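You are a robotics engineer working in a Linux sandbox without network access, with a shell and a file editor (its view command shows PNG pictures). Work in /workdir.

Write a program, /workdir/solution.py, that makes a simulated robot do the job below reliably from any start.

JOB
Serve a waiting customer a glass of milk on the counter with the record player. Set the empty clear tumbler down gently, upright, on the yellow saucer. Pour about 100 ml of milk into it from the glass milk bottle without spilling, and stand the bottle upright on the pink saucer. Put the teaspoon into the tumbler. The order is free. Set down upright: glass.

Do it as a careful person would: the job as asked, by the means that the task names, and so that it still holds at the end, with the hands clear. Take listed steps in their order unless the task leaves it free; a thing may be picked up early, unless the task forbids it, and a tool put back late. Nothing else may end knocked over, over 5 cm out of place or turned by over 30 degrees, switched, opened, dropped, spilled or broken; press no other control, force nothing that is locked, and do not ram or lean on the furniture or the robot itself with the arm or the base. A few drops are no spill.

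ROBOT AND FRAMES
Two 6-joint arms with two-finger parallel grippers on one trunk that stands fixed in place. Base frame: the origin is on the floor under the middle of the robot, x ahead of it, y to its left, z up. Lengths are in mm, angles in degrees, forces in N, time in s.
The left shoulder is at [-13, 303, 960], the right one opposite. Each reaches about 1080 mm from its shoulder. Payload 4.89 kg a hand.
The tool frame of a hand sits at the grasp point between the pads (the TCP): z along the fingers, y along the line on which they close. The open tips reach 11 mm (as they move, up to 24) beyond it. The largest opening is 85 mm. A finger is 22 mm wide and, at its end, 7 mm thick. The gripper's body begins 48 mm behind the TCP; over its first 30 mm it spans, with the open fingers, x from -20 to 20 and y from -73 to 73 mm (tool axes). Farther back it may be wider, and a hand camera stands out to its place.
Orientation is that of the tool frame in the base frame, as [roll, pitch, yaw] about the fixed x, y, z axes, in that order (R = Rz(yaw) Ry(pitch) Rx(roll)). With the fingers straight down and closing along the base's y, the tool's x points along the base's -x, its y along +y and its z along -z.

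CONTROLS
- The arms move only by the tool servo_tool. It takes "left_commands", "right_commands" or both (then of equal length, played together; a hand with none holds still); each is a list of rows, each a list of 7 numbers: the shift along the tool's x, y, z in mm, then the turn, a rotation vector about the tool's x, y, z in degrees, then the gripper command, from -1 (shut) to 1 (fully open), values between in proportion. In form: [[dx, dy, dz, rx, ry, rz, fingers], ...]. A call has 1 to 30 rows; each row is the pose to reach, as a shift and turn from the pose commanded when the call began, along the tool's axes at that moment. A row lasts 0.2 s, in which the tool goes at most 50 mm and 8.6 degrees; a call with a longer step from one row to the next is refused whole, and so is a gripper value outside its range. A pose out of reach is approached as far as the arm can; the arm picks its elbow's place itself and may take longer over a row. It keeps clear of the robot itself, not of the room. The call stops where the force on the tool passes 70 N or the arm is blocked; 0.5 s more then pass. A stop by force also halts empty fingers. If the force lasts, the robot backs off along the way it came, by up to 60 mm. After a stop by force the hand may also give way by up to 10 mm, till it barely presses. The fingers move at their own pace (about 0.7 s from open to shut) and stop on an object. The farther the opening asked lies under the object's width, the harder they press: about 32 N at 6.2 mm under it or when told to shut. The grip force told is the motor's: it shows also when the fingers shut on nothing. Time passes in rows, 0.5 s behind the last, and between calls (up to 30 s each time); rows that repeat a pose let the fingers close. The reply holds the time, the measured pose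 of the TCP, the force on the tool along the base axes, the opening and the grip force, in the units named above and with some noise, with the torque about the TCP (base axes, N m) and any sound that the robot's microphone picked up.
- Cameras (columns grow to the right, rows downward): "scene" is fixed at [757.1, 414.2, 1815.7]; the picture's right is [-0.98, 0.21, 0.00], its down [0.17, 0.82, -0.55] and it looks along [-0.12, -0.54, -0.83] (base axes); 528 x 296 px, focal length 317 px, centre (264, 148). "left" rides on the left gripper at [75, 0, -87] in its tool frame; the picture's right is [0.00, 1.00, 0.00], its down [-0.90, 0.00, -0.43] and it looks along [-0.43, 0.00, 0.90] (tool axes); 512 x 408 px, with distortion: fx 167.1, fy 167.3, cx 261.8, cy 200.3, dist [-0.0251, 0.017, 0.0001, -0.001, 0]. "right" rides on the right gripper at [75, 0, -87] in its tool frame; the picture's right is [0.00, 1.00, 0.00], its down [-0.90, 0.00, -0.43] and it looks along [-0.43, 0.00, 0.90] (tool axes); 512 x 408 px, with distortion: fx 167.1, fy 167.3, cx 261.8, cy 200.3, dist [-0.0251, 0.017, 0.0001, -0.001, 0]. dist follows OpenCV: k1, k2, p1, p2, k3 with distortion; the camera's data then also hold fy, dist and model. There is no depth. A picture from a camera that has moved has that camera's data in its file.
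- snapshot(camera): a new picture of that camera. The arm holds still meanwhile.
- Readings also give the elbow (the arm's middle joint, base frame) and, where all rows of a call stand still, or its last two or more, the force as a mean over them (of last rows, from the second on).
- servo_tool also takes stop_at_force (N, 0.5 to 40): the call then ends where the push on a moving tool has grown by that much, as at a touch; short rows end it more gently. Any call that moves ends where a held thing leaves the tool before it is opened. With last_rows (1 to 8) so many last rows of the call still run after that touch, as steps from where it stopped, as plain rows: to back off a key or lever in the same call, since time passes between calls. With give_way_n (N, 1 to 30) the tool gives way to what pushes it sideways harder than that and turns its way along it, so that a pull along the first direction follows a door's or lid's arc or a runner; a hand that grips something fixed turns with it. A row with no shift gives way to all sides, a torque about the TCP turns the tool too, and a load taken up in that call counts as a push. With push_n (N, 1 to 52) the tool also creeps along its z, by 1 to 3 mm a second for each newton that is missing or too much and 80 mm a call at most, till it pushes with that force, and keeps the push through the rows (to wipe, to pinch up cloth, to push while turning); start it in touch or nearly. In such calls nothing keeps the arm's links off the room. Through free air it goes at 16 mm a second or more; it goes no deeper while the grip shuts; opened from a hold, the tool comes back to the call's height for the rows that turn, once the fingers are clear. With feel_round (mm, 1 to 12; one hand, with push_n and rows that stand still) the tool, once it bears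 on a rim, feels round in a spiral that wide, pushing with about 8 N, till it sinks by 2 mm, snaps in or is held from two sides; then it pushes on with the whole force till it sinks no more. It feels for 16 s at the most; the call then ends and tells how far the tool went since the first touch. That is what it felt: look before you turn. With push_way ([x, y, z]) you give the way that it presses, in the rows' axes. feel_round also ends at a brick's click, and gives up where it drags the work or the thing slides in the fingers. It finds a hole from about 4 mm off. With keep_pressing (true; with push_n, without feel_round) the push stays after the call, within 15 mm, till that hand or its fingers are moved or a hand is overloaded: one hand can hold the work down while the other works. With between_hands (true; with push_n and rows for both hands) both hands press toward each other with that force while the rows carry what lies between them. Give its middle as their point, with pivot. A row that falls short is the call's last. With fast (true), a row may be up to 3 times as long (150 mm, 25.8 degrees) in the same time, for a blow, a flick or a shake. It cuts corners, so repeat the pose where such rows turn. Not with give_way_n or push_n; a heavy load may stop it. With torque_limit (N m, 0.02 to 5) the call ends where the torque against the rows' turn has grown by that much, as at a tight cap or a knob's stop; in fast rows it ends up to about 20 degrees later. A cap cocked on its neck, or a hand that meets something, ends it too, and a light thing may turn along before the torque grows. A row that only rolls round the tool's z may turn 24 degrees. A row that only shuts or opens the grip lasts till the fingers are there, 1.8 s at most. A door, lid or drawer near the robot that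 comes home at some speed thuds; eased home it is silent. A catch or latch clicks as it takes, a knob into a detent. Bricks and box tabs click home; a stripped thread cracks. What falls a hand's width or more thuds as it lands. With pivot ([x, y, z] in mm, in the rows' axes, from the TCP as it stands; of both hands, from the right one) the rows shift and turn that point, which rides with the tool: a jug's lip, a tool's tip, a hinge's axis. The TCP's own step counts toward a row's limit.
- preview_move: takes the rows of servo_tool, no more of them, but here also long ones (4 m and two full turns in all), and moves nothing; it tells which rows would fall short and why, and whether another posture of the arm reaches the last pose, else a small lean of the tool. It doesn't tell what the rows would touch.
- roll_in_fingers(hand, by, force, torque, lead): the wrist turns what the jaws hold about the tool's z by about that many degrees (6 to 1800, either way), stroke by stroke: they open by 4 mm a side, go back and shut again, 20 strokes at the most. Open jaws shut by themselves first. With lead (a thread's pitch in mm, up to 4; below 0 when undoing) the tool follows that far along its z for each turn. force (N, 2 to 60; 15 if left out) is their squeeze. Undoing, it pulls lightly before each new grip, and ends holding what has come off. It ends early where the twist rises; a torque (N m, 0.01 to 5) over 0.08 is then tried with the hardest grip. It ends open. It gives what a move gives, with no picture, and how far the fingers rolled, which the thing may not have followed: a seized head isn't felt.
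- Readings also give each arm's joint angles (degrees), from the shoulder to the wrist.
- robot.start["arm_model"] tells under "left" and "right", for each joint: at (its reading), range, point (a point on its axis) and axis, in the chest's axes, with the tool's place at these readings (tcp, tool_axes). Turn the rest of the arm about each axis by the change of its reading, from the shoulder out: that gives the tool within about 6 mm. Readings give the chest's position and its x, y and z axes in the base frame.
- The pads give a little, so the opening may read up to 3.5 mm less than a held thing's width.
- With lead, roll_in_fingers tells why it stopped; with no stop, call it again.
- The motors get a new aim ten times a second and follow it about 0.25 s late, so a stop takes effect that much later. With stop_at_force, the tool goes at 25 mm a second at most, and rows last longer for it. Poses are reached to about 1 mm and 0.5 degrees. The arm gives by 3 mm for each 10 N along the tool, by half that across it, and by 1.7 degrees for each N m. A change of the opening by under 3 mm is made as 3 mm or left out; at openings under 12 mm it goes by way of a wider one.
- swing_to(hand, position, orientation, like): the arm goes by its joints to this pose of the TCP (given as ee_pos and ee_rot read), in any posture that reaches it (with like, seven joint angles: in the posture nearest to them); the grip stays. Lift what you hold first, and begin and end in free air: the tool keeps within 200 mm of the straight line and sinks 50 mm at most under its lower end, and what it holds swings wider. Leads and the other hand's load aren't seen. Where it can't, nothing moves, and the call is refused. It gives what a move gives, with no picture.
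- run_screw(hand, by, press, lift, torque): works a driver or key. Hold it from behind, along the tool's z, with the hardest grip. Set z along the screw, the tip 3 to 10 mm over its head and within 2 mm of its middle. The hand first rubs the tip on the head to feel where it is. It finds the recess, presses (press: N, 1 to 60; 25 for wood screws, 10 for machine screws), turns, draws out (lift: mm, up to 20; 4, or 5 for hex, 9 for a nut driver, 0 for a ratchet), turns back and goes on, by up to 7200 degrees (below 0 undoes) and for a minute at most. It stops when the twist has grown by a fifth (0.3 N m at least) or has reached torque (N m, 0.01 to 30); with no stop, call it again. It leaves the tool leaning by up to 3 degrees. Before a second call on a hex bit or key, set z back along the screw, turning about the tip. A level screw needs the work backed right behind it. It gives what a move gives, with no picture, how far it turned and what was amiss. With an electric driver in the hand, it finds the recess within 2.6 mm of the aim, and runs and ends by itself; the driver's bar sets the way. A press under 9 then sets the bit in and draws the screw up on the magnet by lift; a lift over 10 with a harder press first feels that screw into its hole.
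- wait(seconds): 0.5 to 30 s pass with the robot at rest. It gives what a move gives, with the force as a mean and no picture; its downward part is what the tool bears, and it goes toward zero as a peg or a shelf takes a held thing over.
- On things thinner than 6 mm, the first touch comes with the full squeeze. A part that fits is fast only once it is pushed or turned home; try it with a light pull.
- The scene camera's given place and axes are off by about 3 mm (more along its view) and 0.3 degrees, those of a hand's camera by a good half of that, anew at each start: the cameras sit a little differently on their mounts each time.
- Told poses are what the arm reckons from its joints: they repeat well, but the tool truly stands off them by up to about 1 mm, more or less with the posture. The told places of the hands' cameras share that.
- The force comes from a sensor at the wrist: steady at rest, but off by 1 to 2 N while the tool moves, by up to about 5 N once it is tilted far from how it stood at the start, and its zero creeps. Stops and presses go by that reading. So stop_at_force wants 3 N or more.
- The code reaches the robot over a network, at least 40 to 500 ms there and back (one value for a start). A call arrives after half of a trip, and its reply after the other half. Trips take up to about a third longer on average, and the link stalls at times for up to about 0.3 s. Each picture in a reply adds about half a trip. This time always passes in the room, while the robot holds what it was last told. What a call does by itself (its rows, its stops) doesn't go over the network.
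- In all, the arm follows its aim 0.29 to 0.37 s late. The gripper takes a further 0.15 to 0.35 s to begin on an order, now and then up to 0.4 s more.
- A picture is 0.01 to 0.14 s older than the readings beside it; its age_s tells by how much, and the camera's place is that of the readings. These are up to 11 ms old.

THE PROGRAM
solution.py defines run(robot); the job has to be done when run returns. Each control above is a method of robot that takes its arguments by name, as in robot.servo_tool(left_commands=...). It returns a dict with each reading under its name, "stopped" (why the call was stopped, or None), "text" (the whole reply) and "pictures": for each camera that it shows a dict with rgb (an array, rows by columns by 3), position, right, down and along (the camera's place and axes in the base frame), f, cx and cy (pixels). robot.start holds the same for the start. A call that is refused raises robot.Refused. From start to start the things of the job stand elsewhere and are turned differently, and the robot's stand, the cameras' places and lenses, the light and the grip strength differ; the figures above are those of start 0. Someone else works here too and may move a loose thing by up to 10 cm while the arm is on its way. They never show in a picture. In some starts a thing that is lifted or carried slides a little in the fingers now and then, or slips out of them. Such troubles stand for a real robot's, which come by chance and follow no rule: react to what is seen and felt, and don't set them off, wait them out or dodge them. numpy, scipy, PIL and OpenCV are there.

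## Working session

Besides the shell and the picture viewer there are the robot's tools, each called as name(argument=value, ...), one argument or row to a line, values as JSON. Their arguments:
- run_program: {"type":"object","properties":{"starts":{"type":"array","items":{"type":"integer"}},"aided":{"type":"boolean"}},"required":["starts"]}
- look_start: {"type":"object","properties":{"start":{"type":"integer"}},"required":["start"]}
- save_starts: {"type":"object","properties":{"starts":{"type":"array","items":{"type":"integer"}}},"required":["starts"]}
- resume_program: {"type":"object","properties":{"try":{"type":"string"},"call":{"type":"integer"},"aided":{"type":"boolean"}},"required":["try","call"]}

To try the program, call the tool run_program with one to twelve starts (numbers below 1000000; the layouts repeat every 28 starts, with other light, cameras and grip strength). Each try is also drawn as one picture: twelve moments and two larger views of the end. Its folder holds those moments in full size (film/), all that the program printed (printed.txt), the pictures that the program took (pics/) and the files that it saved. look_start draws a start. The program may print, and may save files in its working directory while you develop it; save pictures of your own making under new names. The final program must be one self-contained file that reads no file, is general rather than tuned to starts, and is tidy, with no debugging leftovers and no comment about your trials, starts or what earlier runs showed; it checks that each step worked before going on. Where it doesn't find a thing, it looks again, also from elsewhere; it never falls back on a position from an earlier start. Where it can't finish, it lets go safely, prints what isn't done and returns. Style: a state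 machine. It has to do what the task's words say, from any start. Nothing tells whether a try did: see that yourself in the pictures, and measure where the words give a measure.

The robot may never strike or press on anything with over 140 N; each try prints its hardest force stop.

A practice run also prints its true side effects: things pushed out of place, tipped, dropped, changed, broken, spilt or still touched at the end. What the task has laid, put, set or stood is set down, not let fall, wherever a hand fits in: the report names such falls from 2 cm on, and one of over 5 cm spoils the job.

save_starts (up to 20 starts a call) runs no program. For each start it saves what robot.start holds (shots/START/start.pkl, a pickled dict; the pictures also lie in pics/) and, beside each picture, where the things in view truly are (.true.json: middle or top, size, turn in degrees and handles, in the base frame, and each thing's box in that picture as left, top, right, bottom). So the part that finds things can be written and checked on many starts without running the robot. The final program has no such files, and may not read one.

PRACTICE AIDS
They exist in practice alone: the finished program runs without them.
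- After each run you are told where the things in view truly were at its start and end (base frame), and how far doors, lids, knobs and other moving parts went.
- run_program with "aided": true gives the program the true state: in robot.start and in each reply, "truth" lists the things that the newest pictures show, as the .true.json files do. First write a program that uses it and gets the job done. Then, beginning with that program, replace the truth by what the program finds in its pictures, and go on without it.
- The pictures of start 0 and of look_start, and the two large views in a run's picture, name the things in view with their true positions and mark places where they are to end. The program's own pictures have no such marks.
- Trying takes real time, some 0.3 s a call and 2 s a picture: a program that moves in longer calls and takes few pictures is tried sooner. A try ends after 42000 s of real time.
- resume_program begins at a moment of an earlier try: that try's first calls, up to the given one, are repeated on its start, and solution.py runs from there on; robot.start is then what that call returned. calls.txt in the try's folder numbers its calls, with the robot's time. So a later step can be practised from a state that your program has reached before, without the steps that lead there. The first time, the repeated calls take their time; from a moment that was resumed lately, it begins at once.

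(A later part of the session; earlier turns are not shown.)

```bash
cd /workdir/dev; cat src/15_things.py src/40_drive.py; cat sptest.py; cat aid.py; cat logwrap.py
```

```text
# ---------------------------------------------------------------- the things

# A thing is a Pose. Standing things have their origin under their axis; the spoon has it
# at the tip of the bowl, with z along the handle.
GLASS_HEIGHT, BOTTLE_HEIGHT, NECK_HEIGHT, SPOON_LENGTH = 90.5, 176.0, 160.0, 140.0
PROFILES = {"glass": [(0, 30.8), (GLASS_HEIGHT, 35.8)],              # (height, outer radius)
            "bottle": [(0, 40.0), (119.5, 40.0), (NECK_HEIGHT, 27.2), (BOTTLE_HEIGHT, 27.2)]}
GLASS_TAPER = 3.2                        # how far its wall leans out
FLOORS = {"glass": 6.0, "bottle": 5.0}
WALLS = {"glass": 2.0, "bottle": 2.5}
SAUCERS = ("yellow saucer", "pink saucer")
SAUCER_WELL, SAUCER_RADIUS, SAUCER_HEIGHT = 35.0, 60.0, 14.0
PROFILES.update(dict.fromkeys(SAUCERS, [(0, SAUCER_WELL), (SAUCER_HEIGHT, SAUCER_RADIUS)]))
SEATS = {"glass": 5.0, "bottle": 7.0}    # how high a foot stands in a saucer
HOLDBACK_ML = 22.0                       # milk flows only while it stands a little over the lip
EBB_ML = 14.0                            # so much still runs out once the tipping stops

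Load = namedtuple("Load", "name p R")    # a held thing's own frame, in the tool frame


def radius_of(name, heights):
    return np.interp(heights, *zip(*PROFILES[name]))


def standing(foot, axis=UP):
    return Pose(np.array(foot, float), tipping(UP, axis))


def lying(middle, yaw):
    """A spoon on the counter, its handle pointing along yaw."""
    return Pose(at(middle, TOP + 6) - SPOON_LENGTH / 2 * heading(yaw), aim(yaw, 0))


def lies(thing):
    return thing.R[2, 2] < 0.5


def middle_of(spoon):
    return spoon.p + SPOON_LENGTH / 2 * spoon.R[:, 2]


def resting(name, places, things):
    """Feet and axes of a round thing at some places; partly on a saucer's rim, it leans."""
    feet, axes = np.column_stack([places, np.full(len(places), TOP)]), np.tile(UP, (len(places), 1))
    for saucer in (things[other] for other in SAUCERS if other in things and name not in SAUCERS):
        radius, seat, rim = radius_of(name, 0), SEATS[name], SAUCER_HEIGHT
        offsets = (feet - saucer.p) * [1, 1, 0] + 1e-6
        distances = np.linalg.norm(offsets, axis=1)
        knots = [5, *(SAUCER_RADIUS + np.array([-radius, -1, 1, radius - 2, radius]))]
        feet[:, 2] += np.interp(distances, knots, [seat, (seat + rim) / 2, rim, rim, rim / 2, 0])
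        leans = np.interp(distances, knots, [0, (seat - rim) / 2, seat - rim, rim, rim / 2, 0]) / radius
        axes += leans[:, None] * unit(offsets)
    return feet, unit(axes)


def fallen(places):
    """Feet and axes of the glass on its side; a place is x and y of its middle, and where its mouth points."""
    axes = Rotation.from_rotvec(np.radians(places[:, 2:]) * UP).apply(aim(0, -GLASS_TAPER)[:, 2])
    middles = np.column_stack([places[:, :2], np.full(len(places), TOP + radius_of("glass", GLASS_HEIGHT / 2))])
    return middles - GLASS_HEIGHT / 2 * axes, axes


def holding(name, thing, pose):
    return Load(name, pose.R.T @ (thing.p - pose.p), pose.R.T @ thing.R)


def centred(load):
    """The load as it sits once the shutting fingers have drawn its axis between them."""
    axis = unit(load.R[:, 2] * [1, 0, 1])
    reach = -load.p @ load.R[:, 2]
    return Load(load.name, (load.p + reach * load.R[:, 2]) * [1, 0, 1] - reach * axis,
                tipping(load.R[:, 2], axis) @ load.R)


def slid(load, moves):
    """Places and axes of a load after moves: along its axis, out of the jaws, and round the pads."""
    outward = np.cross(load.R[:, 2], [0, 1, 0])
    turns = Rotation.from_rotvec(np.radians(moves[:, 2:]) * [0, 1, 0])
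    places = load.p - moves[:, :1] * load.R[:, 2] + moves[:, 1:2] * outward * np.sign(outward[2])
    return turns.apply(places), turns.as_matrix() @ load.R


def tool_for(load, thing):
    """The tool pose that puts the held thing at a given pose."""
    R = thing.R @ load.R.T
    return Pose(thing.p - R @ load.p, R)


def thing_at(load, pose):
    return Pose(pose.p + pose.R @ load.p, pose.R @ load.R)


def ml_up_to(name, levels):
    radii = radius_of(name, (levels + FLOORS[name]) / 2) - WALLS[name]
    return np.pi * radii ** 2 * (levels - FLOORS[name]) / 1000


def level_of(name, ml):
    levels = np.arange(FLOORS[name], PROFILES[name][1][0])
    return np.interp(ml, ml_up_to(name, levels), levels)


def kept_at(tilt):
    """How many ml stay in the bottle when it is tipped by so many degrees."""
    heights = np.arange(FLOORS["bottle"] + 0.5, BOTTLE_HEIGHT)
    radii = radius_of("bottle", heights) - WALLS["bottle"]
    surface = np.clip((radii[-1] - (BOTTLE_HEIGHT - heights) / np.tan(np.radians(tilt))) / radii, -1, 1)
    areas = (np.arccos(surface) - surface * np.sqrt(1 - surface ** 2)) * radii ** 2
    return areas.sum() / 1000 + HOLDBACK_ML


def tilt_keeping(ml):
    tilts = np.arange(99.0, 40, -1)
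    return float(np.interp(ml, [kept_at(tilt) for tilt in tilts], tilts))


# ---------------------------------------------------------------- driving the robot

class Setback(Exception):
    """A step didn't work as planned; the message says how."""


class Hand:
    """One arm with its gripper and its latest readings."""

    def __init__(self, robot, name):
        self.robot, self.name, self.reply = robot, name, robot.start
        self.command = 1.0
        self.camera_shift = np.zeros(3)

    def reading(self, key):
        return self.reply[f"{self.name}_{key}"]

    @property
    def pose(self):
        return Pose(np.array(self.reading("ee_pos"), float),
                    Rotation.from_euler("xyz", self.reading("ee_rot"), degrees=True).as_matrix())

    @property
    def posture(self):
        return WRIST_UNDER if self.reading("joint angles")[5] > 0 else WRIST_OVER

    @property
    def wound(self):
        return self.posture == WRIST_UNDER and abs(self.reading("joint angles")[6]) > 75

    @property
    def opening(self):
        return float(self.reading("grip_width"))

    def balls(self, own_camera=False):
        """Balls around the whole arm; its own camera doesn't hide anything from itself."""
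        tool = hand_balls(self.opening)[:-2 if own_camera else None]
        return np.vstack([carry(tool, *self.pose), solve_arm(self.name, *self.pose, self.posture)[2]])

    def play(self, poses, **options):
        """One call through some poses; returns why it stopped, if it did."""
        origin = self.pose
        rows = [[*(origin.R.T @ (p - origin.p)).tolist(),
                 *Rotation.from_matrix(origin.R.T @ R).as_rotvec(degrees=True).tolist(), self.command]
                for p, R in poses]
        self.reply = self.robot.servo_tool(**{f"{self.name}_commands": rows}, **options)
        return self.reply["stopped"]

    def move(self, *stops, step=36.0, swing=7.0):
        """Go straight from stop to stop."""
        poses = along([self.pose, *stops], step, swing)
        for first in range(0, len(poses), 29):
            stopped = self.play(poses[first:first + 29] + [poses[first:first + 29][-1]])
            if stopped:
                raise Setback(f"a move was stopped: {stopped}")
        if np.linalg.norm(self.pose.p - stops[-1].p) > 8:
            raise Setback("the arm fell short of its aim")

    def feel_toward(self, goal, force, step=2.0):
        """Go slowly toward a pose; tells whether something was touched on the way."""
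        poses = between(self.pose, goal, step, 2.0)
        return any(self.play(poses[first:first + 30], stop_at_force=force)
                   for first in range(0, len(poses), 30))

    def set_opening(self, width):
        self.command = float(np.clip(2 * width / FULL_OPENING - 1, -1, 1))
        self.play([self.pose])

    def swing(self, goal, posture):
        joints = solve_arm(self.name, *goal, posture)[0]
        self.reply = self.robot.swing_to(
            hand=self.name, position=goal.p.tolist(), like=np.insert(joints, 2, 0).tolist(),
            orientation=Rotation.from_matrix(goal.R).as_euler("xyz", degrees=True).tolist())
        if self.reply["stopped"] or self.posture != posture:
            raise Setback("the wrist didn't change its posture")

    def wait(self, seconds):
        self.reply = self.robot.wait(seconds=seconds)

FROM_END=FE
def spoon_grasps(counter, things, least=LEAST_ROOM):
    return handle_grasps(counter, things, least, (FROM_END,), (0, -5, 5, -10, 10, -15, 15))
class SpoonTest(Aided):
    n=0; out=[]
    def choose(s):
        s.n+=1
        return s.take_spoon if s.n<=2 else None
    def place_spoon(s):
        a=s.slide[2]; P=s.right.pose
        s.travel(Pose(at(P.p,TOP+200),aim(bearing(P.p-SHOULDER['right'])-8,35)))
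        s.see_load(*s.look('right')); s.out.append('%.0f/%.0f/w%.0f'%(a,s.slide[2],s.right.opening))
        if s.n==2: s.setbacks=99
        return s.recover
def run(robot):
    np.set_printoptions(suppress=True,linewidth=200)
    robot=Logged(robot); robot.job=SpoonTest(robot); robot.job.run(); print(' '.join(robot.job.out))

_sure=sure
def sure(what,score,share=1.0):
    ok=_sure(what,score,share)
    if what=='rising milk': return ok
    print('    score',what,round(float(score),2),share if share!=1 else '','' if ok else 'REJECTED'); return ok
TRUE_NAMES={'glass':'glass','bottle':'milk bottle','spoon':'teaspoon'}
class Aided(Job):
    def truth(s,name,near):
        for n,k,r in s.robot.log[::-1][:8]:
            if n in ('snapshot','start') and 'truth' in r:
                th=sorted([t for t in r['truth'] if t['name']==TRUE_NAMES.get(name,'saucer')],key=lambda t:apart(t['centre'],near))
                if th: return th[0]
    def say(s,*a): print('[%d %s %.0fs]'%(len(s.robot.log)-1,s.robot.calls,s.right.reply['clock']),*a,flush=True)
    def err(s,name):
        T=s.things[name]; p=middle_of(T) if name=='spoon' else T.p; t=s.truth(name,p)
        return '%s %s'%(name,p.round(0))+(' err %s'%(p-t['centre'])[:2].round(1) if t else '')
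    def look(s,*cams):
        s.robot.note('look',dict(state=[f.function for f in inspect.stack()[1:7]],things={k:tuple(v) for k,v in s.things.items()},load=tuple(s.load) if s.load else None,
            as_taken=tuple(s.as_taken) if s.as_taken else None,milk=s.milk,counter=(*s.counter.origin[:2],s.counter.yaw) if s.counter else None,right=s.right.reply,left=s.left.reply))
        return Job.look(s,*cams)
    def find_again(s,name,views,**k):
        off=Job.find_again(s,name,views,**k); s.say('  again off %.1f'%off,s.err(name)); return off
    def see_load(s,view):
        off=Job.see_load(s,view); T=thing_at(s.load,s.right.pose); c=T.p+{'glass':45,'bottle':87.5,'spoon':70}[s.load.name]*T.R[:,2]; t=s.truth(s.load.name,c)
        s.say('  load',s.load.name,'slide',s.slide.round(1),'w',s.right.opening,'err %s'%(s.right.pose.R.T@(c-t['centre'])).round(1) if t else ''); return off
    def see_level(s,view):
        b=s.milk; Job.see_level(s,view); s.say('  level milk %.1f -> %.1f full %s kept %.1f'%(b,s.milk,s.full,s.kept))
    def tip(s,pour,content):
        s.say('  tip',pour,content); return Job.tip(s,pour,content)
_upd=Gauge.update
def _update(g,v,glass,b):
    _upd(g,v,glass,b); print('      gauge reckoned %.0f total %.0f best %.0f %.2f'%(g.total-b,g.total,g.totals[g.evidence.argmax()],g.evidence.max()))
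Gauge.update=_update
def _traced(n):
    def state(s):
        s.say(n.upper()); r=getattr(Job,n)(s)
        if n=='survey': s.say('  counter',s.counter.origin.round(1),round(s.counter.yaw,2),' | '.join(s.err(k) for k in s.things))
        return r
    state.__name__=n; return state
for _n in 'find_room survey shift_glass take_glass place_glass take_bottle pour place_bottle shift_spoon take_spoon place_spoon check_spoon recover let_go finish'.split(): setattr(Aided,_n,_traced(_n))
def run(robot):
    np.set_printoptions(suppress=True,linewidth=200)
    resumed='scene' not in (robot.start.get('pictures') or {})
    robot=Logged(robot)
    if resumed:
        r=robot.servo_tool(right_commands=[[0,0,0,0,0,0,1]]); pics={c:robot.snapshot(camera=c)['pictures'][c] for c in ('left','right','scene')}
        robot.start={**r,'pictures':pics}; robot.log[0]=('start',{},robot.start)
    robot.job=Aided(robot); robot.job.setbacks=int(resumed)
    try: robot.job.run()
    finally: robot.save()


# ======== development wrapper
import pickle,inspect,builtins
def print(*a,**k):
    with open('trace.txt','a') as f: builtins.print(*a,file=f)
    if inspect.stack()[1].function=='run': builtins.print(*(str(x)[:70] for x in a))
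class Logged:
    def __init__(s,robot):
        s._r=robot; s.start=robot.start; s.Refused=robot.Refused; s.log=[('start',{},robot.start)]; s.job=None; s.calls=0; s.last={}; s.rel=None
    def __getattr__(s,n):
        f=getattr(s._r,n)
        def g(**kw):
            r=f(**kw); s.calls+=1; s.log.append((n,kw,r)); s.watch(r); return r
        return g
    def watch(s,r):
        if 'right_ee_pos' not in r: return
        st=[f.function for f in inspect.stack()[2:8] if f.function not in('g','play','move','run','<genexpr>','<listcomp>')]
        snd=[l for l in r['text'].split('\n') if 'sound' in l or 'hear' in l]
        if snd: print('  SOUND',len(s.log)-1,snd,st)
        if r.get('stopped') and 'stop_at_force' not in s.log[-1][1]: print('  STOP',len(s.log)-1,r['stopped'],st)
        if 'truth' not in r: return
        held=s.job.load.name if s.job and s.job.load else None
        if not held: s.rel=None
        for t in r['truth']:
            nm={'glass':'glass','milk bottle':'bottle','teaspoon':'spoon','saucer':'saucer'}.get(t['name'])
            if not nm: continue
            c=np.array(t['centre'],float)
            if nm=='saucer': nm+=str(min([k[6:] for k in s.last if k[:6]=='saucer' and np.linalg.norm(s.last[k]-c)<110] or [len([k for k in s.last if k[:6]=='saucer'])],key=lambda k:np.linalg.norm(s.last.get('saucer%s'%k,c)-c)))
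            if nm==held:
                R=Rotation.from_euler('xyz',r['right_ee_rot'],degrees=True).as_matrix(); q=R.T@(c-r['right_ee_pos'])
                th=thing_at(s.job.load,Pose(np.array(r['right_ee_pos']),R)); dt=t['tilt']-np.degrees(np.arccos(np.clip(th.R[2,2],-1,1))) if nm!='spoon' else 0
                if s.rel is None or np.linalg.norm(q-s.rel[0])>2.5 or abs(dt-s.rel[1])>2.5: print('  INHAND',len(s.log)-1,r['clock'],nm,q.round(1),round(dt,1),r['right_grip_width'],st); s.rel=(q,dt)
            elif nm in s.last and np.linalg.norm(s.last[nm]-c)>3: print('  MOVED',len(s.log)-1,r['clock'],nm,s.last[nm],c,t['tilt'],r['right_ee_pos'],st)
            s.last[nm]=c
    def note(s,tag,data=None): s.log.append(('note',{'tag':tag},data))
    def save(s):
        b=pickle.dumps(s.log); N=30_000_000
        for i in range(0,len(b),N): open('log.pkl'+('.%d'%(i//N) if i else ''),'wb').write(b[i:i+N])
```

```bash
cd /workdir/dev; cat src/10_core.py
```

```text
"""Serve a glass of milk: tumbler to the yellow saucer, pour, bottle to the pink saucer, spoon in.

Lengths are in mm, angles in degrees, forces in N. The right arm does the work and the
left one lends its camera. The job is a state machine; see Job at the end of the file.
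"""
from collections import namedtuple
from functools import partial, wraps
from itertools import islice

import cv2
import numpy as np
from scipy.spatial.transform import Rotation

UP = np.array([0.0, 0.0, 1.0])
TOP = 900.0                      # height of the counter top


# ---------------------------------------------------------------- geometry

Pose = namedtuple("Pose", "p R")


def unit(v):
    v = np.asarray(v, float)
    return v / np.linalg.norm(v, axis=-1, keepdims=True)


def turn(axis, degrees):
    return Rotation.from_rotvec(unit(axis) * np.radians(degrees)).as_matrix()


def tipping(a, b):
    """The least turn that takes the unit vector a to b."""
    return turn(np.cross(a, b) + 1e-9, np.degrees(np.arccos(np.clip(np.dot(a, b), -1, 1))))


def heading(degrees):
    return turn(UP, degrees)[:, 0]


def bearing(v):
    return float(np.degrees(np.arctan2(v[1], v[0])))


def at(xy, z):
    return np.array([xy[0], xy[1], z], float)


def apart(a, b):
    """Distance seen from above."""
    return float(np.hypot(a[0] - b[0], a[1] - b[1]))


def aim(yaw, pitch, roll=0.0):
    """Tool axes with the fingers along yaw and pitched down; at roll 0 the camera hangs below."""
    return turn(UP, yaw) @ turn([0, 1, 0], 90 + pitch) @ turn(UP, roll)


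def shifted(pose, by):
    return Pose(pose.p + by, pose.R)


def backed(pose, by):
    """The pose drawn back along the fingers."""
    return Pose(pose.p - by * pose.R[:, 2], pose.R)


def between(a, b, step, swing):
    """Poses after a up to b, at most step mm and swing degrees from one another."""
    spin = Rotation.from_matrix(a.R.T @ b.R).as_rotvec()
    count = max(1, np.linalg.norm(b.p - a.p) / step, np.degrees(np.linalg.norm(spin)) / swing)
    shares = np.linspace(0, 1, int(np.ceil(count)) + 1)[1:]
    turns = Rotation.from_rotvec(shares[:, None] * spin).as_matrix()
    return [Pose(a.p + (b.p - a.p) * s, a.R @ R) for s, R in zip(shares, turns)]


def along(stops, step, swing):
    return [pose for a, b in zip(stops, stops[1:]) for pose in between(a, b, step, swing)]


def ring(radius, count):
    angles = np.arange(count) * 2 * np.pi / count
    return radius * np.stack([np.cos(angles), np.sin(angles), np.zeros(count)], -1)


def grid(xs, ys, z):
    x, y = np.meshgrid(xs, ys, indexing="ij")
    return np.stack([x, y, np.full(x.shape, float(z))], -1)


def chain(start, end, radius, count):
    """Balls (x, y, z, radius) in a row."""
    return np.column_stack([np.linspace(start, end, count), np.full(count, float(radius))])


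def free_lengths(eye, rays, balls):
    """How far each ray from a point runs before it passes through a ball."""
    offsets = balls[:, :3] - eye
    ahead = rays @ offsets.T
    hit = (ahead > 0) & ((offsets ** 2).sum(1) - ahead ** 2 < balls[:, 3] ** 2)
    return np.where(hit, ahead, 1e4).min(1)


def carry(balls, p, R):
    """Balls given in a frame, placed at one or many poses of that frame."""
    centres = np.einsum("...ij,kj->...ki", R, balls[:, :3]) + np.asarray(p)[..., None, :]
    radii = np.broadcast_to(balls[:, 3:], centres.shape[:-1] + (1,))
    return np.concatenate([centres, radii], -1)


# ---------------------------------------------------------------- the arms

SHOULDER = {"right": np.array([60.0, -420.0, 960.0]), "left": np.array([60.0, 420.0, 960.0])}
INWARD = {"right": 1.0, "left": -1.0}
UPPER_ARM, FOREARM, WRIST_ASIDE, WRIST_LINK, TOOL = 425.0, 392.2, 133.8, 100.0, 242.1
JOINT_RANGES = np.array([[-168, 168], [-93, 110], [6, 160], [-63, 270], [-168, 168], [-172, 172]])
WRIST_UNDER, WRIST_OVER = 1, -1  # the two postures: which side of a level hand the wrist is on
FULL_OPENING = 85.0
CAMERA, CAMERA_AXIS = np.array([75.0, 0.0, -87.0]), unit([-0.43, 0.0, 0.9])     # in the tool frame


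def solve_arm(hand, p, R, posture):
    """Joint angles for tool poses, whether the arm reaches them, and balls around its links."""
    side, base, z = INWARD[hand], SHOULDER[hand], R[..., 2]
    wrist = p - TOOL * z - base
    pan = np.arctan2(wrist[..., 1], wrist[..., 0]) - np.arcsin(np.clip(
        side * WRIST_ASIDE / np.hypot(wrist[..., 0], wrist[..., 1]), -1, 1))
    out = np.stack([np.cos(pan), np.sin(pan), np.zeros_like(pan)], -1)
    inward = side * np.cross(UP, out)

    def lean(angle):
        return np.sin(angle)[..., None] * out + np.cos(angle)[..., None] * UP

    def dot(a, b):
        return (a * b).sum(-1)

    bend = posture * np.arccos(np.clip(dot(inward, z), -1, 1))
    link_angle = np.arctan2(posture * dot(z, out), posture * z[..., 2]) - np.pi / 2
    link = lean(link_angle)
    knee = wrist - WRIST_LINK * link
    far, high = dot(knee, out), knee[..., 2]
    elbow = np.arccos(np.clip((far ** 2 + high ** 2 - UPPER_ARM ** 2 - FOREARM ** 2)
                              / (2 * UPPER_ARM * FOREARM), -1, 1))
    lift = np.arctan2(far, high) - np.arctan2(FOREARM * np.sin(elbow),
                                              UPPER_ARM + FOREARM * np.cos(elbow))
    roll = side * np.arctan2(dot(np.cross(-link, R[..., 0]), z), dot(-link, R[..., 0]))
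    joints = np.degrees(np.stack([side * pan, lift, elbow, lift + elbow - link_angle + np.pi / 2,
                                  bend, roll], -1))
    joints[..., 3] = (joints[..., 3] + 76) % 360 - 76
    reached = ((joints > JOINT_RANGES[:, 0]) & (joints < JOINT_RANGES[:, 1])).all(-1)
    reached &= np.abs(np.sin(bend)) > 0.35

    upper, lower = UPPER_ARM * lean(lift), FOREARM * lean(lift + elbow)
    parts = [(upper * s + 138 * inward, 60) for s in (0.4, 0.6, 0.8, 1.0)]
    parts += [(upper + s * inward, 64) for s in (0, 70)]
    parts += [(upper + lower * s + 7 * inward, 44) for s in np.linspace(0.15, 1, 9)]
    parts += [(upper + lower + s * inward, 44) for s in (-25, 45, 90)]
    parts += [(knee + s * link, 44) for s in (-30, 10, 55)]
    balls = np.stack([np.concatenate([base + centre, np.full(pan.shape + (1,), float(radius))], -1)
                      for centre, radius in parts], -2)
    return joints, reached, balls


def finger_tips(opening):
    """How far the finger tips reach beyond the TCP; they advance on their links as they shut."""
    return np.sqrt(57.2 ** 2 - (opening / 2 - 5.5) ** 2) - 32.7


def hand_balls(opening):
    """Balls around the gripper, in the tool frame; the camera's two come last."""
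    half, tip = opening / 2, finger_tips(opening)
    parts = [chain([0, 0, -282], [0, 0, -128], 42, 6), chain([0, -22, -100], [0, 22, -100], 26, 3),
             chain([0, -22, -68], [0, 22, -68], 20, 3), chain([-42, -8, -105], [-42, 8, -105], 20, 2)]
    for s in (-1, 1):
        parts += [chain([0, s * (42 + half / 5), tip - 92], [0, s * (half + 16), tip - 66], 16, 2),
                  chain([0, s * 28, -62], [0, s * (half + 6), tip - 48], 19, 2)]
        for x in (-6, 6):
            parts += [chain([x, s * (half + 23), tip - 52], [x, s * (half + 8), tip - 35], 9, 3),
                      chain([x, s * (half + 3.5), tip - 24], [x, s * (half + 3.5), tip - 5], 5.5, 3)]
    return np.vstack(parts + [[[55, 0, -116, 12], [83, 0, -104, 23]]])


# ---------------------------------------------------------------- pictures

DIRECTIONS = 12


class View:
    """A picture with its camera, and how far each pixel sees before a known blocker."""

    def __init__(self, picture, blockers):
        self.rgb = np.asarray(picture["rgb"], np.float32)
        self.eye = np.array(picture["position"], float)
        self.axes = np.array([picture["right"], picture["down"], picture["along"]], float)
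        self.focal = np.array([picture["f"], picture.get("fy", picture["f"])], float)
        self.centre = np.array([picture["cx"], picture["cy"]], float) - 0.5
        self.dist = np.array(picture.get("dist", np.zeros(5)), float)
        self.free = self.sight(blockers)
        self.cache = {}

    def rays(self, pixels):
        flat = ((np.reshape(pixels, (-1, 1, 2)) - self.centre) / self.focal).astype(float)
        flat = cv2.undistortPoints(flat, np.eye(3), self.dist)[:, 0]
        return unit(np.column_stack([flat, np.ones(len(flat))]) @ self.axes)

    def sight(self, blockers):
        rows, columns = self.rgb.shape[:2]
        pixels = grid(np.arange(1.5, columns, 4), np.arange(1.5, rows, 4), 0)[..., :2]
        free = free_lengths(self.eye, self.rays(pixels), blockers).reshape(pixels.shape[:2])
        free = cv2.erode(free.T.astype(np.float32), np.ones((3, 3)))
        return cv2.resize(free, (columns, rows), interpolation=cv2.INTER_NEAREST)

    def project(self, points):
        """The pixels at which points appear, and which of the points are in plain sight."""
        x, y, z = np.tensordot(self.axes, points - self.eye, (1, -1)).astype(np.float32)
        distance, z = np.sqrt(x * x + y * y + z * z), np.maximum(z, 1e-3)
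        x, y = np.clip(x / z, -3, 3), np.clip(y / z, -3, 3)
        k1, k2, p1, p2, k3, fx, fy, cx, cy = map(float, [*self.dist, *self.focal, *self.centre])
        r = x * x + y * y
        gain = 1 + r * (k1 + r * (k2 + r * k3)) + 2 * (p1 * y + p2 * x)
        pixels = np.stack([(x * gain + p2 * r) * fx + cx, (y * gain + p1 * r) * fy + cy], -1)
        return pixels, distance < sample(self.free, pixels, cv2.INTER_NEAREST)

    def read(self, image, points):
        """The image's values where the points appear, and which of them are in plain sight."""
        pixels, visible = self.project(points)
        return sample(image, pixels), visible


def per_view(function):
    """Work out an image derived from a view only once."""
    @wraps(function)
    def cached(view):
        if function not in view.cache:
            view.cache[function] = function(view)
        return view.cache[function]
    return cached


def sample(image, pixels, way=cv2.INTER_LINEAR):
    flat = np.reshape(pixels, (-1, 2)).astype(np.float32)
    padded = np.pad(flat, ((0, -len(flat) % 1024), (0, 0))).reshape(-1, 1024, 2)
    values = cv2.remap(image, padded, None, way).reshape((-1,) + image.shape[2:])
    return values[:len(flat)].reshape(np.shape(pixels)[:-1] + image.shape[2:])


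def blur(image, sigma):
    return cv2.GaussianBlur(image, (0, 0), sigma)


@per_view
def line_maps(view):
    """For each direction across a line, how much each pixel looks like lying on such a line."""
    shade = np.log(view.rgb.mean(2) + 25)
    x, y = np.meshgrid(np.arange(-6, 7), np.arange(-6, 7))
    maps = []
    for angle in np.arange(DIRECTIONS) * np.pi / DIRECTIONS:
        across = (x * np.cos(angle) + y * np.sin(angle)) / 1.1
        bell = np.exp(-across ** 2 / 2 - (y * np.cos(angle) - x * np.sin(angle)) ** 2 / 10)
        ridge = bell * (across ** 2 - (bell * across ** 2).sum() / bell.sum())
        strength = np.hypot(*(cv2.filter2D(shade, -1, kernel / bell.sum())
                              for kernel in (ridge, 0.7 * bell * across)))
        maps.append(strength / (strength + 0.01 + blur(strength, 2.5)))
    clutter = blur(np.mean(maps, 0), 3)
    return np.vstack([line - clutter for line in maps])


@per_view
def blueness(view):
    """Shade hardly changes this. Glass, milk, steel and pink are bluer than the counter."""
    return np.log(blur(view.rgb, 0.9) + 12) @ np.float32([-0.6, -0.4, 1])


def slope_of(image):
    """The way in which an image's values grow, at about unit length on a clear edge."""
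    slope = np.dstack(np.gradient(image)[::-1])
    size = np.linalg.norm(slope, axis=-1)
    return slope / (size + 0.004 + blur(size, 2.5))[..., None]


@per_view
def blue_slope(view):
    return slope_of(blueness(view))


@per_view
def milk_slope(view):
    """Milk is both bluer and brighter than what shows through the glass around it."""
    smooth = blur(cv2.medianBlur(view.rgb, 5), 0.8)
    return (slope_of(np.log(smooth + 12) @ np.float32([-0.5, 0, 1])) + blue_slope(view)) / 2


def trace(view, curves):
    """The pixels of curves, the directions to their left, and which pixels are in sight."""
    pixels, visible = view.project(curves)
    steps = np.gradient(pixels, axis=1)
    return pixels, steps[..., ::-1] * [1, -1] / (np.linalg.norm(steps, axis=-1)[..., None] + 1e-6), visible


def lines(view, curves):
    """How well a line in the picture follows each curve."""
    pixels, across, visible = trace(view, curves)
    direction = np.round(np.arctan2(across[..., 1], across[..., 0]) / np.pi * DIRECTIONS) % DIRECTIONS
    pixels[..., 1] += direction * len(view.rgb)
    return (sample(line_maps(view), pixels) * visible).mean(1)


def bluer(view, curves):
    """How surely the picture is bluer to the left of each curve than to its right."""
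    pixels, across, visible = trace(view, curves)
    return ((sample(blue_slope(view), pixels) * across).sum(-1) * visible).mean(1)


def climb(score, start, steps, rounds=4):
    """The nearby best of a score that rates many parameter sets at once; also that score."""
    stencil = (np.array(list(np.ndindex((3,) * len(start)))) - 1) * steps
    best = np.array(start, float)
    for scale in 0.5 ** np.arange(rounds):
        for _ in range(4):
            scores = score(best + scale * stencil)
            best = best + scale * stencil[scores.argmax()]
            if scores.argmax() == len(stencil) // 2:
                break
    return best, scores.max()


def best_of(score, candidates, steps, tries=4):
    """Climb from the best few candidates that lie well apart; the best result and its score."""
    scores = np.concatenate([score(part) for part in np.array_split(candidates, len(candidates) // 4000 + 1)])
    results = []
    for _ in range(tries):
        start = candidates[scores.argmax()]
        results.append(climb(score, start, steps))
        scores[(np.abs(candidates - start) <= 4 * np.array(steps)).all(1)] = -np.inf
    return max(results, key=lambda result: result[1])


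def combinations(*values):
    return np.stack(np.meshgrid(*values, indexing="ij"), -1).reshape(-1, len(values))


# Edges of the open gripper that its camera sees against a lighter ground: from, to, and outward.
GRIPPER_EDGES = np.array([[[7, 42.6, 9.9], [-7, 42.6, 9.9], [0, -1, 0]],
                          [[-10.4, 42.6, 5], [-10.4, 42.6, -21], [0, -1, 0]],
                          [[8.7, 43.6, 9.9], [8.7, 45.6, 9.9], [0, 0, 1]],
                          [[8.3, 9, -48], [8.3, 14, -48], [0, 0, 0.7]],
                          [[17, 31.5, -47], [17, 21, -60], [0, -0.6, 0]]])


def camera_shift(view, pose):
    """How far a hand camera sits from its told place, in the tool frame, going by the open fingers."""
    shade = blur(np.log(view.rgb.mean(2) + 15), 0.8)
    edges = np.vstack([GRIPPER_EDGES, GRIPPER_EDGES * [1, -1, 1]])
    points = np.linspace(edges[:, 0], edges[:, 1], 10)

    def contrast(shifts):
        outside, inside = (view.read(shade, pose.p + (points + side * edges[:, 2] - shifts[:, None, None])
                                     @ pose.R.T)[0] for side in (1, -1))
        return np.clip(outside - inside, -0.2, 2).mean((1, 2)) - 0.001 * (shifts ** 2).sum(1)

    return best_of(contrast, combinations(*[np.arange(-6, 6.1, 1)] * 3), [0.5] * 3)[0]


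# ---------------------------------------------------------------- the counter

# The counter's own frame: x from its front edge to the wall, y to the left of the tap's middle.
DEPTH, RIGHT_END = 615.0, -905.0
TAP = [410, 0]
PLAYER = [140, 490, -830, -410, TOP, 961]            # boxes: from and to in x, y and z
TRAY = [195, 375, -80, 80, TOP, 921]
FIXED_BOXES = np.array([
    PLAYER,
    [145, 182, -450, -420, TOP, 990],                # power switch
    [115, 490, -830, -705, TOP, 1035],               # tone arm and speed dial
    [190, 378, -95, 95, TOP, 923],                   # drip tray with its feet
    [272, 415, -12, 12, 1095, 1168],                 # spout
    [350, DEPTH, 185, 350, TOP, 1080],               # ribbon machine
    [80, DEPTH, 225, 2000, TOP, 965],                # its table, and the things beyond
    [DEPTH - 25, 2000, -2000, 2000, 0, 3000],        # back wall with its rail
    [-150, 2000, -2000, RIGHT_END + 90, 1030, 1400],  # towel rail
    [-250, 2000, -2000, RIGHT_END, 0, 3000],         # side wall
    [335, 2000, -2000, 2000, 1355, 3000],            # shelf
], float)
FIXED_POSTS = np.array([                             # upright cylinders: x, y, radius, from and to in z
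    [320, -580, 152, TOP, 977],                      # platter
    [*TAP, 35.5, TOP, 1202],                         # tap
    [325, 0, 16, 1150, 1300],                        # its handle
], float)
SLAB = np.array([[0, DEPTH, RIGHT_END, 2000, 0, TOP]], float)


def within(points, box, margin=0.0):
    x, y = points[..., 0], points[..., 1]
    return ((x > box[0] - margin) & (x < box[1] + margin)
            & (y > box[2] - margin) & (y < box[3] + margin))


def box_gaps(balls, boxes):
    middles, halves = (boxes[:, ::2] + boxes[:, 1::2]) / 2, (boxes[:, 1::2] - boxes[:, ::2]) / 2
    over = np.abs(balls[..., None, :3] - middles) - halves
    gaps = np.linalg.norm(np.maximum(over, 0), axis=-1) + np.minimum(over.max(-1), 0)
    return gaps.min(-1) - balls[..., 3]


def post_gaps(balls, posts):
    aside = np.linalg.norm(balls[..., None, :2] - posts[:, :2], axis=-1) - posts[:, 2]
    over = np.maximum(balls[..., None, 2] - posts[:, 4], posts[:, 3] - balls[..., None, 2])
    gaps = np.hypot(np.maximum(aside, 0), np.maximum(over, 0)) + np.minimum(np.maximum(aside, over), 0)
    return gaps.min(-1) - balls[..., 3]


class Counter:
    """Where the counter stands in the base frame."""

    def __init__(self, x, y, yaw):
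        self.origin, self.yaw, self.R = np.array([x, y, 0.0]), yaw, turn(UP, yaw)

    def to_base(self, points):
        return np.asarray(points, float) @ self.R.T + self.origin

    def to_own(self, points):
        return (np.asarray(points, float) - self.origin) @ self.R

    def gaps(self, balls):
        """Room between each ball and the furniture."""
        own = np.concatenate([self.to_own(balls[..., :3]), balls[..., 3:]], -1)
        return np.minimum(box_gaps(own, np.vstack([FIXED_BOXES, SLAB])), post_gaps(own, FIXED_POSTS))

    def bare(self, points, margin):
        """Which points lie over open counter top, a margin from all that is fixed on it."""
        own = self.to_own(points)
        balls = np.concatenate([own[..., :2], np.broadcast_to([TOP + 5, 0], own[..., :2].shape)], -1)
        room = np.minimum(box_gaps(balls, FIXED_BOXES), post_gaps(balls, FIXED_POSTS))
        behind_player = within(own, [PLAYER[1], DEPTH, RIGHT_END, PLAYER[3]], margin)
        return (room > margin) & (own[..., 0] > margin) & ~behind_player

    def blockers(self):
        """Balls that stand for the tap in pictures."""
        return carry(np.vstack([chain([*TAP, 930], [*TAP, 1175], 41, 9),
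                                chain([325, 0, 1160], [325, 0, 1290], 15, 8),
                                chain([285, 0, 1105], [290, 0, 1150], 14, 3),
                                chain([300, 0, 1152], [380, 0, 1152], 14, 5)]), self.origin, self.R)


@per_view
def yellowness(view):
    """+1 where the picture has the counter's yellow, -1 where it is as grey as most of the room."""
    lit = blueness(view)[view.rgb.mean(2) > 0.5 * view.rgb.mean()]
    yellow, grey = np.percentile(lit, [8, 70])
    return np.clip(4 - 8 * (blueness(view) - yellow) / (grey - yellow), -1, 1).astype(np.float32)


def counter_pattern(step):
    """Levels of points on and about the counter, each with +1 (yellow), -1 (not so) or 0."""
    xs, ys = np.arange(-80 + step / 2, 540, step), np.arange(-800 + step / 2, 200, step)
    flat = grid(xs, ys, TOP)
    front = within(flat, [0, 80, -800, 200]) * 1.0 - within(flat, [-80, 0, -800, 200])
    beside = within(flat, [80, 540, -370, -80]) * 0.5 + within(flat, [195, 375, 80, 160]) * 0.5
    return [(flat, front + beside), (grid(xs, ys, TRAY[5]), within(flat, TRAY) * -1.5),
            (grid(xs, ys, PLAYER[5]), within(flat, PLAYER) * -0.5)]


def find_counter(views):
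    """The counter's place, from its front edge, the record player and the drip tray; or None."""
    def seen(points):
        readings = [view.read(yellowness(view), points) for view in views]
        total = sum(np.where(visible, value, 0) for value, visible in readings)
        return (total / np.maximum(sum(visible for _, visible in readings), 1)).astype(np.float32)

    step, best = 20.0, (-np.inf,)
    pattern = counter_pattern(step)
    xs, ys = np.arange(200, 1500, step), np.arange(-1500, 1000, step)
    for yaw in np.arange(-90, 90.1, 3):
        R = turn(UP, yaw)
        fit = sum(cv2.matchTemplate(seen(grid(xs, ys, points[0, 0, 2]) @ R.T),
                                    weights.astype(np.float32), cv2.TM_CCORR)
                  for points, weights in pattern)
        i, j = np.unravel_index(fit.argmax(), fit.shape)
        origin = R @ at([xs[i], ys[j]] - pattern[0][0][0, 0, :2], 0)
        best = max(best, (fit[i, j], origin[0], origin[1], yaw))
    if best[0] < 0.5 * sum(np.abs(weights).sum() for _, weights in pattern):
        return None
    return refine_counter(views, Counter(*best[1:]), 24, 3)


def refine_counter(views, counter, reach, swing):
    """The counter's place more exactly, from the edges of its front, the tray and the record player."""
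    middle = np.array([200.0, -300.0, 0.0])
    tray = [[191, -77, 914], [369, -77, 914], [369, 79, 914], [191, 79, 914], [191, -77, 914]]
    curves = [np.linspace(a, b, 12)[1:-1] for a, b in zip(tray, tray[1:])]
    curves += [np.linspace([4, -800, 882], [4, 400, 882], 40), ring(149.5, 40) + [319.5, -581, 972],
               np.linspace([160, -410.5, 917], [470, -410.5, 917], 20)]

    def score(moves):
        turns = Rotation.from_rotvec(-np.radians(moves[:, 2:]) * UP).as_matrix()
        placed = [counter.to_base((curve - middle) @ turns + middle + (moves * [1, 1, 0])[:, None])
                  for curve in curves]
        return sum(bluer(view, curve) * np.sqrt(curve.shape[1]) for view in views for curve in placed)

    offsets = np.linspace(-reach, reach, 13)
    (x, y, yaw), _ = best_of(score, combinations(offsets, offsets, np.linspace(-swing, swing, 9)),
                             [reach / 12, reach / 12, swing / 8])
    return Counter(*counter.to_base(middle + [x, y, 0] - turn(UP, yaw) @ middle)[:2], counter.yaw + yaw)
```

```bash
cd /workdir; grep -v "score" runs/024_start68/trace.txt | cut -c1-230 | head -70; cat dev/src/20_see.py | sed -n 150,320p
```

```text
[0 0 0s] FIND_ROOM
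[1 1 0s] SURVEY
[17 12 15s]   counter [611.1  20.2   0. ] 0.07 yellow saucer [ 806. -131.  900.] err [-0.4 -2.8] | pink saucer [669. -76. 900.] err [1.5 0.3] | bottle [1023. -203.  900.] err [ 2.8 -0.5] | glass [ 777. -278.  900.] err [ 0.5 -0.3]
[17 12 15s] TAKE_SPOON
[23 17 34s]   again off 4.2 spoon [ 669. -349.  906.] err [-1.4  1.3]
[26 19 36s]   again off 1.4 spoon [ 670. -350.  906.] err [-0.4  0.3]
  INHAND 31 47.4 spoon [44.6 -0.3 17.4] 0 9.2 ['take', 'take_spoon', 'state']
  INHAND 32 50.2 spoon [44.8  0.1 20. ] 0 8.7 ['travel', 'rise_and_unwind', 'take', 'take_spoon']
[35 27 54s]   load spoon slide [-0.7 -0.1 -1. ] w 8.7 err [-0.7  0.1 -0.7]
[38 29 58s]   load spoon slide [-0.8  0.  -1.5] w 8.7 err [-1.7  0.3 -0.6]
[38 29 58s] RECOVER
[47 38 85s] SURVEY
[63 49 96s]   counter [611.1  20.2   0. ] 0.07 yellow saucer [ 806. -131.  900.] err [-0.4 -2.5] | pink saucer [669. -75. 900.] err [1.5 0.8] | bottle [1022. -202.  900.] err [ 1.6 -0.1] | glass [ 777. -278.  900.] err [0.3 0.1] |
[63 49 96s] TAKE_SPOON
[69 54 114s]   again off 6.5 spoon [ 669. -351.  906.] err [-0.4 -0.7]
[72 56 117s]   again off 4.5 spoon [ 670. -352.  906.] err [ 0.6 -1.7]
[75 58 118s]   again off 1.4 spoon [ 671. -353.  906.] err [ 1.6 -2.7]
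  INHAND 80 129.7 spoon [40.6  0.5 16.9] 0 8.7 ['take', 'take_spoon', 'state']
  SOUND 82 ['heard: thud, thud'] ['rise_and_unwind', 'take', 'take_spoon', 'state']
  STOP 82 stopped in row 18 (right hand): the held thing left the tool; the commanded pose is now the measured one ['rise_and_unwind', 'take', 'take_spoon', 'state']
  INHAND 82 136.8 spoon [ 153.   -35.3 1075.9] 0 0.0 ['rise_and_unwind', 'take', 'take_spoon', 'state']
take_spoon: a move was stopped: stopped in row 18 (right hand): the held thing left the tool; the commanded pose is now the measured one
[82 65 137s] RECOVER
  SOUND 83 ['heard: thud'] ['set_opening', 'withdraw', 'recover', 'state']
  MOVED 83 138.2 spoon [ 497. -344.   48.] [ 425. -494.    7.] 4 [645.9, -313.5, 1124.6] ['set_opening', 'withdraw', 'recover', 'state']
[85 68 142s] SURVEY
survey: the spoon isn't seen
[101 79 153s] RECOVER
[103 81 173s] SURVEY
survey: the spoon isn't seen
[119 92 184s] RECOVER
[121 94 204s] SURVEY
survey: the spoon isn't seen
[137 105 216s] RECOVER
[139 107 236s] SURVEY
survey: the spoon isn't seen
[155 118 249s] RECOVER
[157 120 268s] SURVEY
survey: the spoon isn't seen
[173 131 282s] RECOVER
[175 133 302s] SURVEY
survey: the spoon isn't seen
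[191 144 314s] RECOVER
[193 146 334s] SURVEY
survey: the spoon isn't seen
[209 157 345s] RECOVER
[211 159 365s] SURVEY
survey: the spoon isn't seen
[227 170 378s] RECOVER
[229 172 399s] SURVEY
survey: the spoon isn't seen
[245 183 410s] RECOVER
[247 185 431s] SURVEY
survey: the spoon isn't seen
[263 196 442s] RECOVER
[265 198 462s] SURVEY
survey: the spoon isn't seen
[281 209 473s] RECOVER
Not done: the tumbler isn't on the yellow saucer; only 0 ml of milk are poured; the bottle isn't on the pink saucer; the teaspoon isn't in the tumbler
-1/-1/w9
    for other in {"glass", "bottle"} & set(things) - {name} if name not in SAUCERS else ():
        places = places[np.linalg.norm(places - things[other].p[:2], axis=1) > 60]
    place, best = best_of(score, places, [step / 2] * 2)
    share = 1.0
    if near is not None and (close_by := best_about(near))[1] > best - 0.25:
        (place, best), share = close_by, 0.62
    if name == "bottle" and apart(place, things["pink saucer"].p) > ON_SAUCER:
        place, _ = best_about(place, exactly=True)
    feet, axes = resting(name, place[None], things)
    return standing(feet[0], axes[0]) if sure(name, best, share) else None


def find_fallen_glass(views, counter, before=None):
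    """The pose of the glass on its side, anywhere or close to where it lay; None if it isn't seen so."""
    def score(places):
        return sum(likeness("glass", view, *fallen(places)) for view in views) / np.sqrt(len(views))

    points, yaws, share = search_area(counter, None, 6), np.arange(0, 360, 15), 1.0
    if before:
        points = search_area(counter, before.p + GLASS_HEIGHT / 2 * before.R[:, 2], 2, 24)
        yaws, share = bearing(before.R[:, 2]) + np.arange(-12, 13, 4), 0.45
    places = np.array([[x, y, yaw] for x, y, _ in points[counter.bare(points, 0)] for yaw in yaws])
    place, best = best_of(score, places, [3, 3, 6], 12)
    feet, _ = fallen(place[None])
    return Pose(feet[0], aim(place[2], -GLASS_TAPER)) if sure("fallen glass", best, share) else None


# ---------------------------------------------------------------- seeing the spoon

# Half widths along the spoon, from the tip of the bowl.
BOWL = np.array([[0.5, 3, 7, 12, 18, 24, 30, 35, 39, 42.5], [4, 6.8, 9.5, 12, 13.7, 14, 13.3, 11.5, 8.7, 4.3]])
HANDLE = np.array([[42.5, SPOON_LENGTH], [2.0, 4.5]])


def spoon_template(yaw, step):
    """Weights that favour a spoon, with its handle along yaw, and bare counter all round it."""
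    offsets = np.arange(-84, 85, step)
    points = grid(offsets, offsets, 0) @ turn(UP, yaw)
    weights = 0
    for widths in (BOWL, HANDLE):
        part = np.abs(points[..., 1]) < np.interp(points[..., 0] + SPOON_LENGTH / 2, *widths, 0, 0)
        inside = blur(part.astype(np.float32), 1.2 / step)
        around = np.clip(4 * blur(part.astype(np.float32), 5 / step), 0, 1) * (1 - inside)
        weights = weights + (inside / inside.sum() - around / around.sum())
    return weights.astype(np.float32)


def small_blue(blue, known):
    """Near 1 on small blue things in a map of the counter; not on what may be a large one's fringe."""
    levels = np.clip((blue - np.median(blue[known])) * 200 + 100, 0, 255).astype(np.uint8)
    usual = cv2.medianBlur(np.where(known, levels, np.uint8(100)), 31)
    large = cv2.morphologyEx(np.where(known, levels, np.uint8(255)), cv2.MORPH_OPEN,
                             cv2.getStructuringElement(cv2.MORPH_ELLIPSE, (31, 31)))
    return np.clip((levels.astype(np.float32) - np.maximum(usual, large)) / 30, -0.3, 1)


def find_spoon(views, counter, near=None):
    """The pose of the spoon that lies on the counter; None if it isn't seen."""
    step = 2.0
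    points = search_area(counter, near, step, MOST_SHIFT + SPOON_LENGTH / 4) + 6 * UP
    bare = counter.bare(points, 3)
    total, count = np.zeros((2,) + bare.shape, np.float32)
    for view in views:
        blue, visible = view.read(blueness(view), points)
        if (visible & bare).sum() > 500:
            weight = (visible & bare) / ((points - view.eye) ** 2).sum(-1)
            total, count = total + weight * small_blue(blue, visible & bare), count + weight
    steel = (total / (count + 1e-9)).astype(np.float32)
    best = (-np.inf,)
    for yaw in np.arange(0, 360, 3.0):
        fit = cv2.filter2D(steel, -1, spoon_template(yaw, step), borderType=cv2.BORDER_CONSTANT)
        best = max(best, (fit.max(), fit.argmax(), yaw))
    spoon = lying(points.reshape(-1, 3)[best[1]], counter.yaw + best[2])
    return spoon if sure("spoon", best[0]) else None


@per_view
def tone(view):
    return np.dstack([np.log(blur(view.rgb.mean(2), 0.7) + 25), 2 * blueness(view)])


def handle_shows(view, glass, share=1.0):
    """Whether a spoon's handle is seen to lean in the glass and to stand out over its rim."""
    lengths = np.linspace(50, 134, 22)

    def differ(a, b):
        return np.linalg.norm(a - b, axis=-1)

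    def score(leanings):
        ways = Rotation.from_rotvec(np.radians(leanings[:, :1]) * UP).apply([1, 0, 0])
        tips = glass.p + 8 * UP - leanings[:, 1:2] * ways + leanings[:, 2:] * np.cross(UP, ways)
        axes = unit(glass.p + GLASS_HEIGHT * UP + 32 * ways - tips)[:, None]
        middle = tips[:, None] + lengths[:, None] * axes
        aside = unit(np.cross(axes, middle - view.eye)) * (np.interp(lengths, *HANDLE) + 2.5)[:, None]
        (own, visible), (left, _), (right, _) = (view.read(tone(view), middle + k * aside) for k in (0, 1, -1))
        streak = np.clip(differ(own, left) + differ(own, right) - 1.5 * differ(left, right), -0.1, 0.6) * visible
        span = differ(view.project(middle[:, 0])[0], view.project(middle[:, -1])[0])
        return streak.reshape(len(tips), 2, -1).mean(2).min(1) * np.minimum(1, span / 40)

    leanings = combinations(np.arange(0, 360, 2.0), np.arange(4, 30, 3), np.arange(-12, 13, 3))
    return sure("spoon in glass", best_of(score, leanings, [1, 1.5, 1.5])[1], share)


# ---------------------------------------------------------------- seeing what the hand holds

@per_view
def glitter(view):
    """Near 1 where the brightness changes as quickly as on polished steel, near 0 where it is even."""
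    change = np.hypot(*np.gradient(tone(view)[..., 0]))
    return blur(change / (change + 0.045), 1.2)


def bowl_outlines(grown):
    """The spoon's bowl as the hand's camera sees it: face on, or edge on to either side."""
    lengths = BOWL[0] + grown * (BOWL[0] / BOWL[0].mean() - 1)
    hollow = np.interp(BOWL[0], [0, 30, 43], [9.5, 6, 3])
    back = np.interp(BOWL[0], [0, 8, 20, 33, 43], [11.5, 14, 13.5, 10, 4])
    return [np.column_stack([np.full(2 * len(lengths), depth), aside + np.r_[left[::-1] + grown, right - grown],
                             np.r_[lengths[::-1], lengths]])
            for depth, left, right in ((-5, BOWL[1], -BOWL[1]), (0, back, hollow), (0, -hollow, -back))
            for aside in np.linspace(-4.5, 4.5, 7)]


def bowl_likeness(view, places, turns):
    """How much the view looks like having the spoon's glittering bowl at each pose."""
    def placed(outline):
        return places[:, None] + outline @ turns.transpose(0, 2, 1)

    def glitters(outline):
        return view.read(glitter(view), placed(outline))[0].mean(1)

    return np.max([2 * lines(view, placed(edge)) + 1.5 * (glitters(inside) - glitters(outside))
                   for edge, inside, outside in zip(*map(bowl_outlines, (0, -2, 2.5)))], 0)


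def held_likeness(name, view, places, turns):
    """How much the hand camera's view looks like having the held thing at each pose."""
    if name == "spoon":
        return bowl_likeness(view, places, turns)
    shape = Outline(name, view, places, turns[:, :, 2])
    if name == "glass":
        curves = [*shape.sides(5, 80, 12), shape.near_arc(91, 15, 1.3), shape.far_arc(91, 15, 1.5),
                  shape.far_arc(FLOORS[name], 11, 1.7), shape.near_arc(2.7, 11)]
        return sum(lines(view, curve) for curve in curves) + 0.15 * bluer(view, shape.near_arc(0, 11))
    shoulder, neck = shape.sides(122, 158, 12), shape.sides(161, 174, 6)
    lip = [shape.near_arc(BOTTLE_HEIGHT, 15, 0.5), shape.far_arc(BOTTLE_HEIGHT, 15, 1)]
    parts = [(0.4, shape.sides(50, 90, 8)), (0.6, shape.sides(95, 117, 6)), (1.2, shoulder), (1.0, neck),
             (1.0, lip), (0.3, shape.sides(122, 158, 12, 3.5)), (1.0, shape.sides(161, 174, 6, 3.3))]
    return (sum(weight * lines(view, curve) for weight, curves in parts for curve in curves)
            + 0.1 * sum(bluer(view, curve) for curve in shoulder + neck)
            + 0.4 * np.maximum(-bluer(view, lip[0]), bluer(view, lip[1])))


def find_slide(load, view, pose):
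    """How the load has moved in the fingers (see slid); None if it isn't recognised.

    The spoon swivels easily; a round thing hardly leans unless it has slid down as well.
    """
    def score(moves):
        places, turns = slid(load, moves)
        doubt = np.log1p((moves / (usual + np.maximum(moves[:, :1], 0) * loosening)) ** 2) @ weights
        return held_likeness(load.name, view, pose.p + places @ pose.R.T, pose.R @ turns) - doubt

    if load.name == "spoon":
        usual, loosening, weights = [9, 2.5, 8], [0, 0, 0], [0.3, 0.2, 0.05]
        moves = combinations(np.arange(-15, 30, 1.5), [0], np.arange(-70, 16, 1.5))
    else:
        usual, loosening, weights = [3, 2.5, 1.5], [0, 0.1, 0.25], [0.015, 0.2, 0.1]
        moves = combinations(np.arange(-6, 50, 1.5), np.arange(-12, 17, 2), np.arange(-15, 15.1, 1.5))
    move, best = best_of(score, moves, [0.75, 1, 0.75], 6)
    return move if sure(f"held {load.name}", best) else None
```

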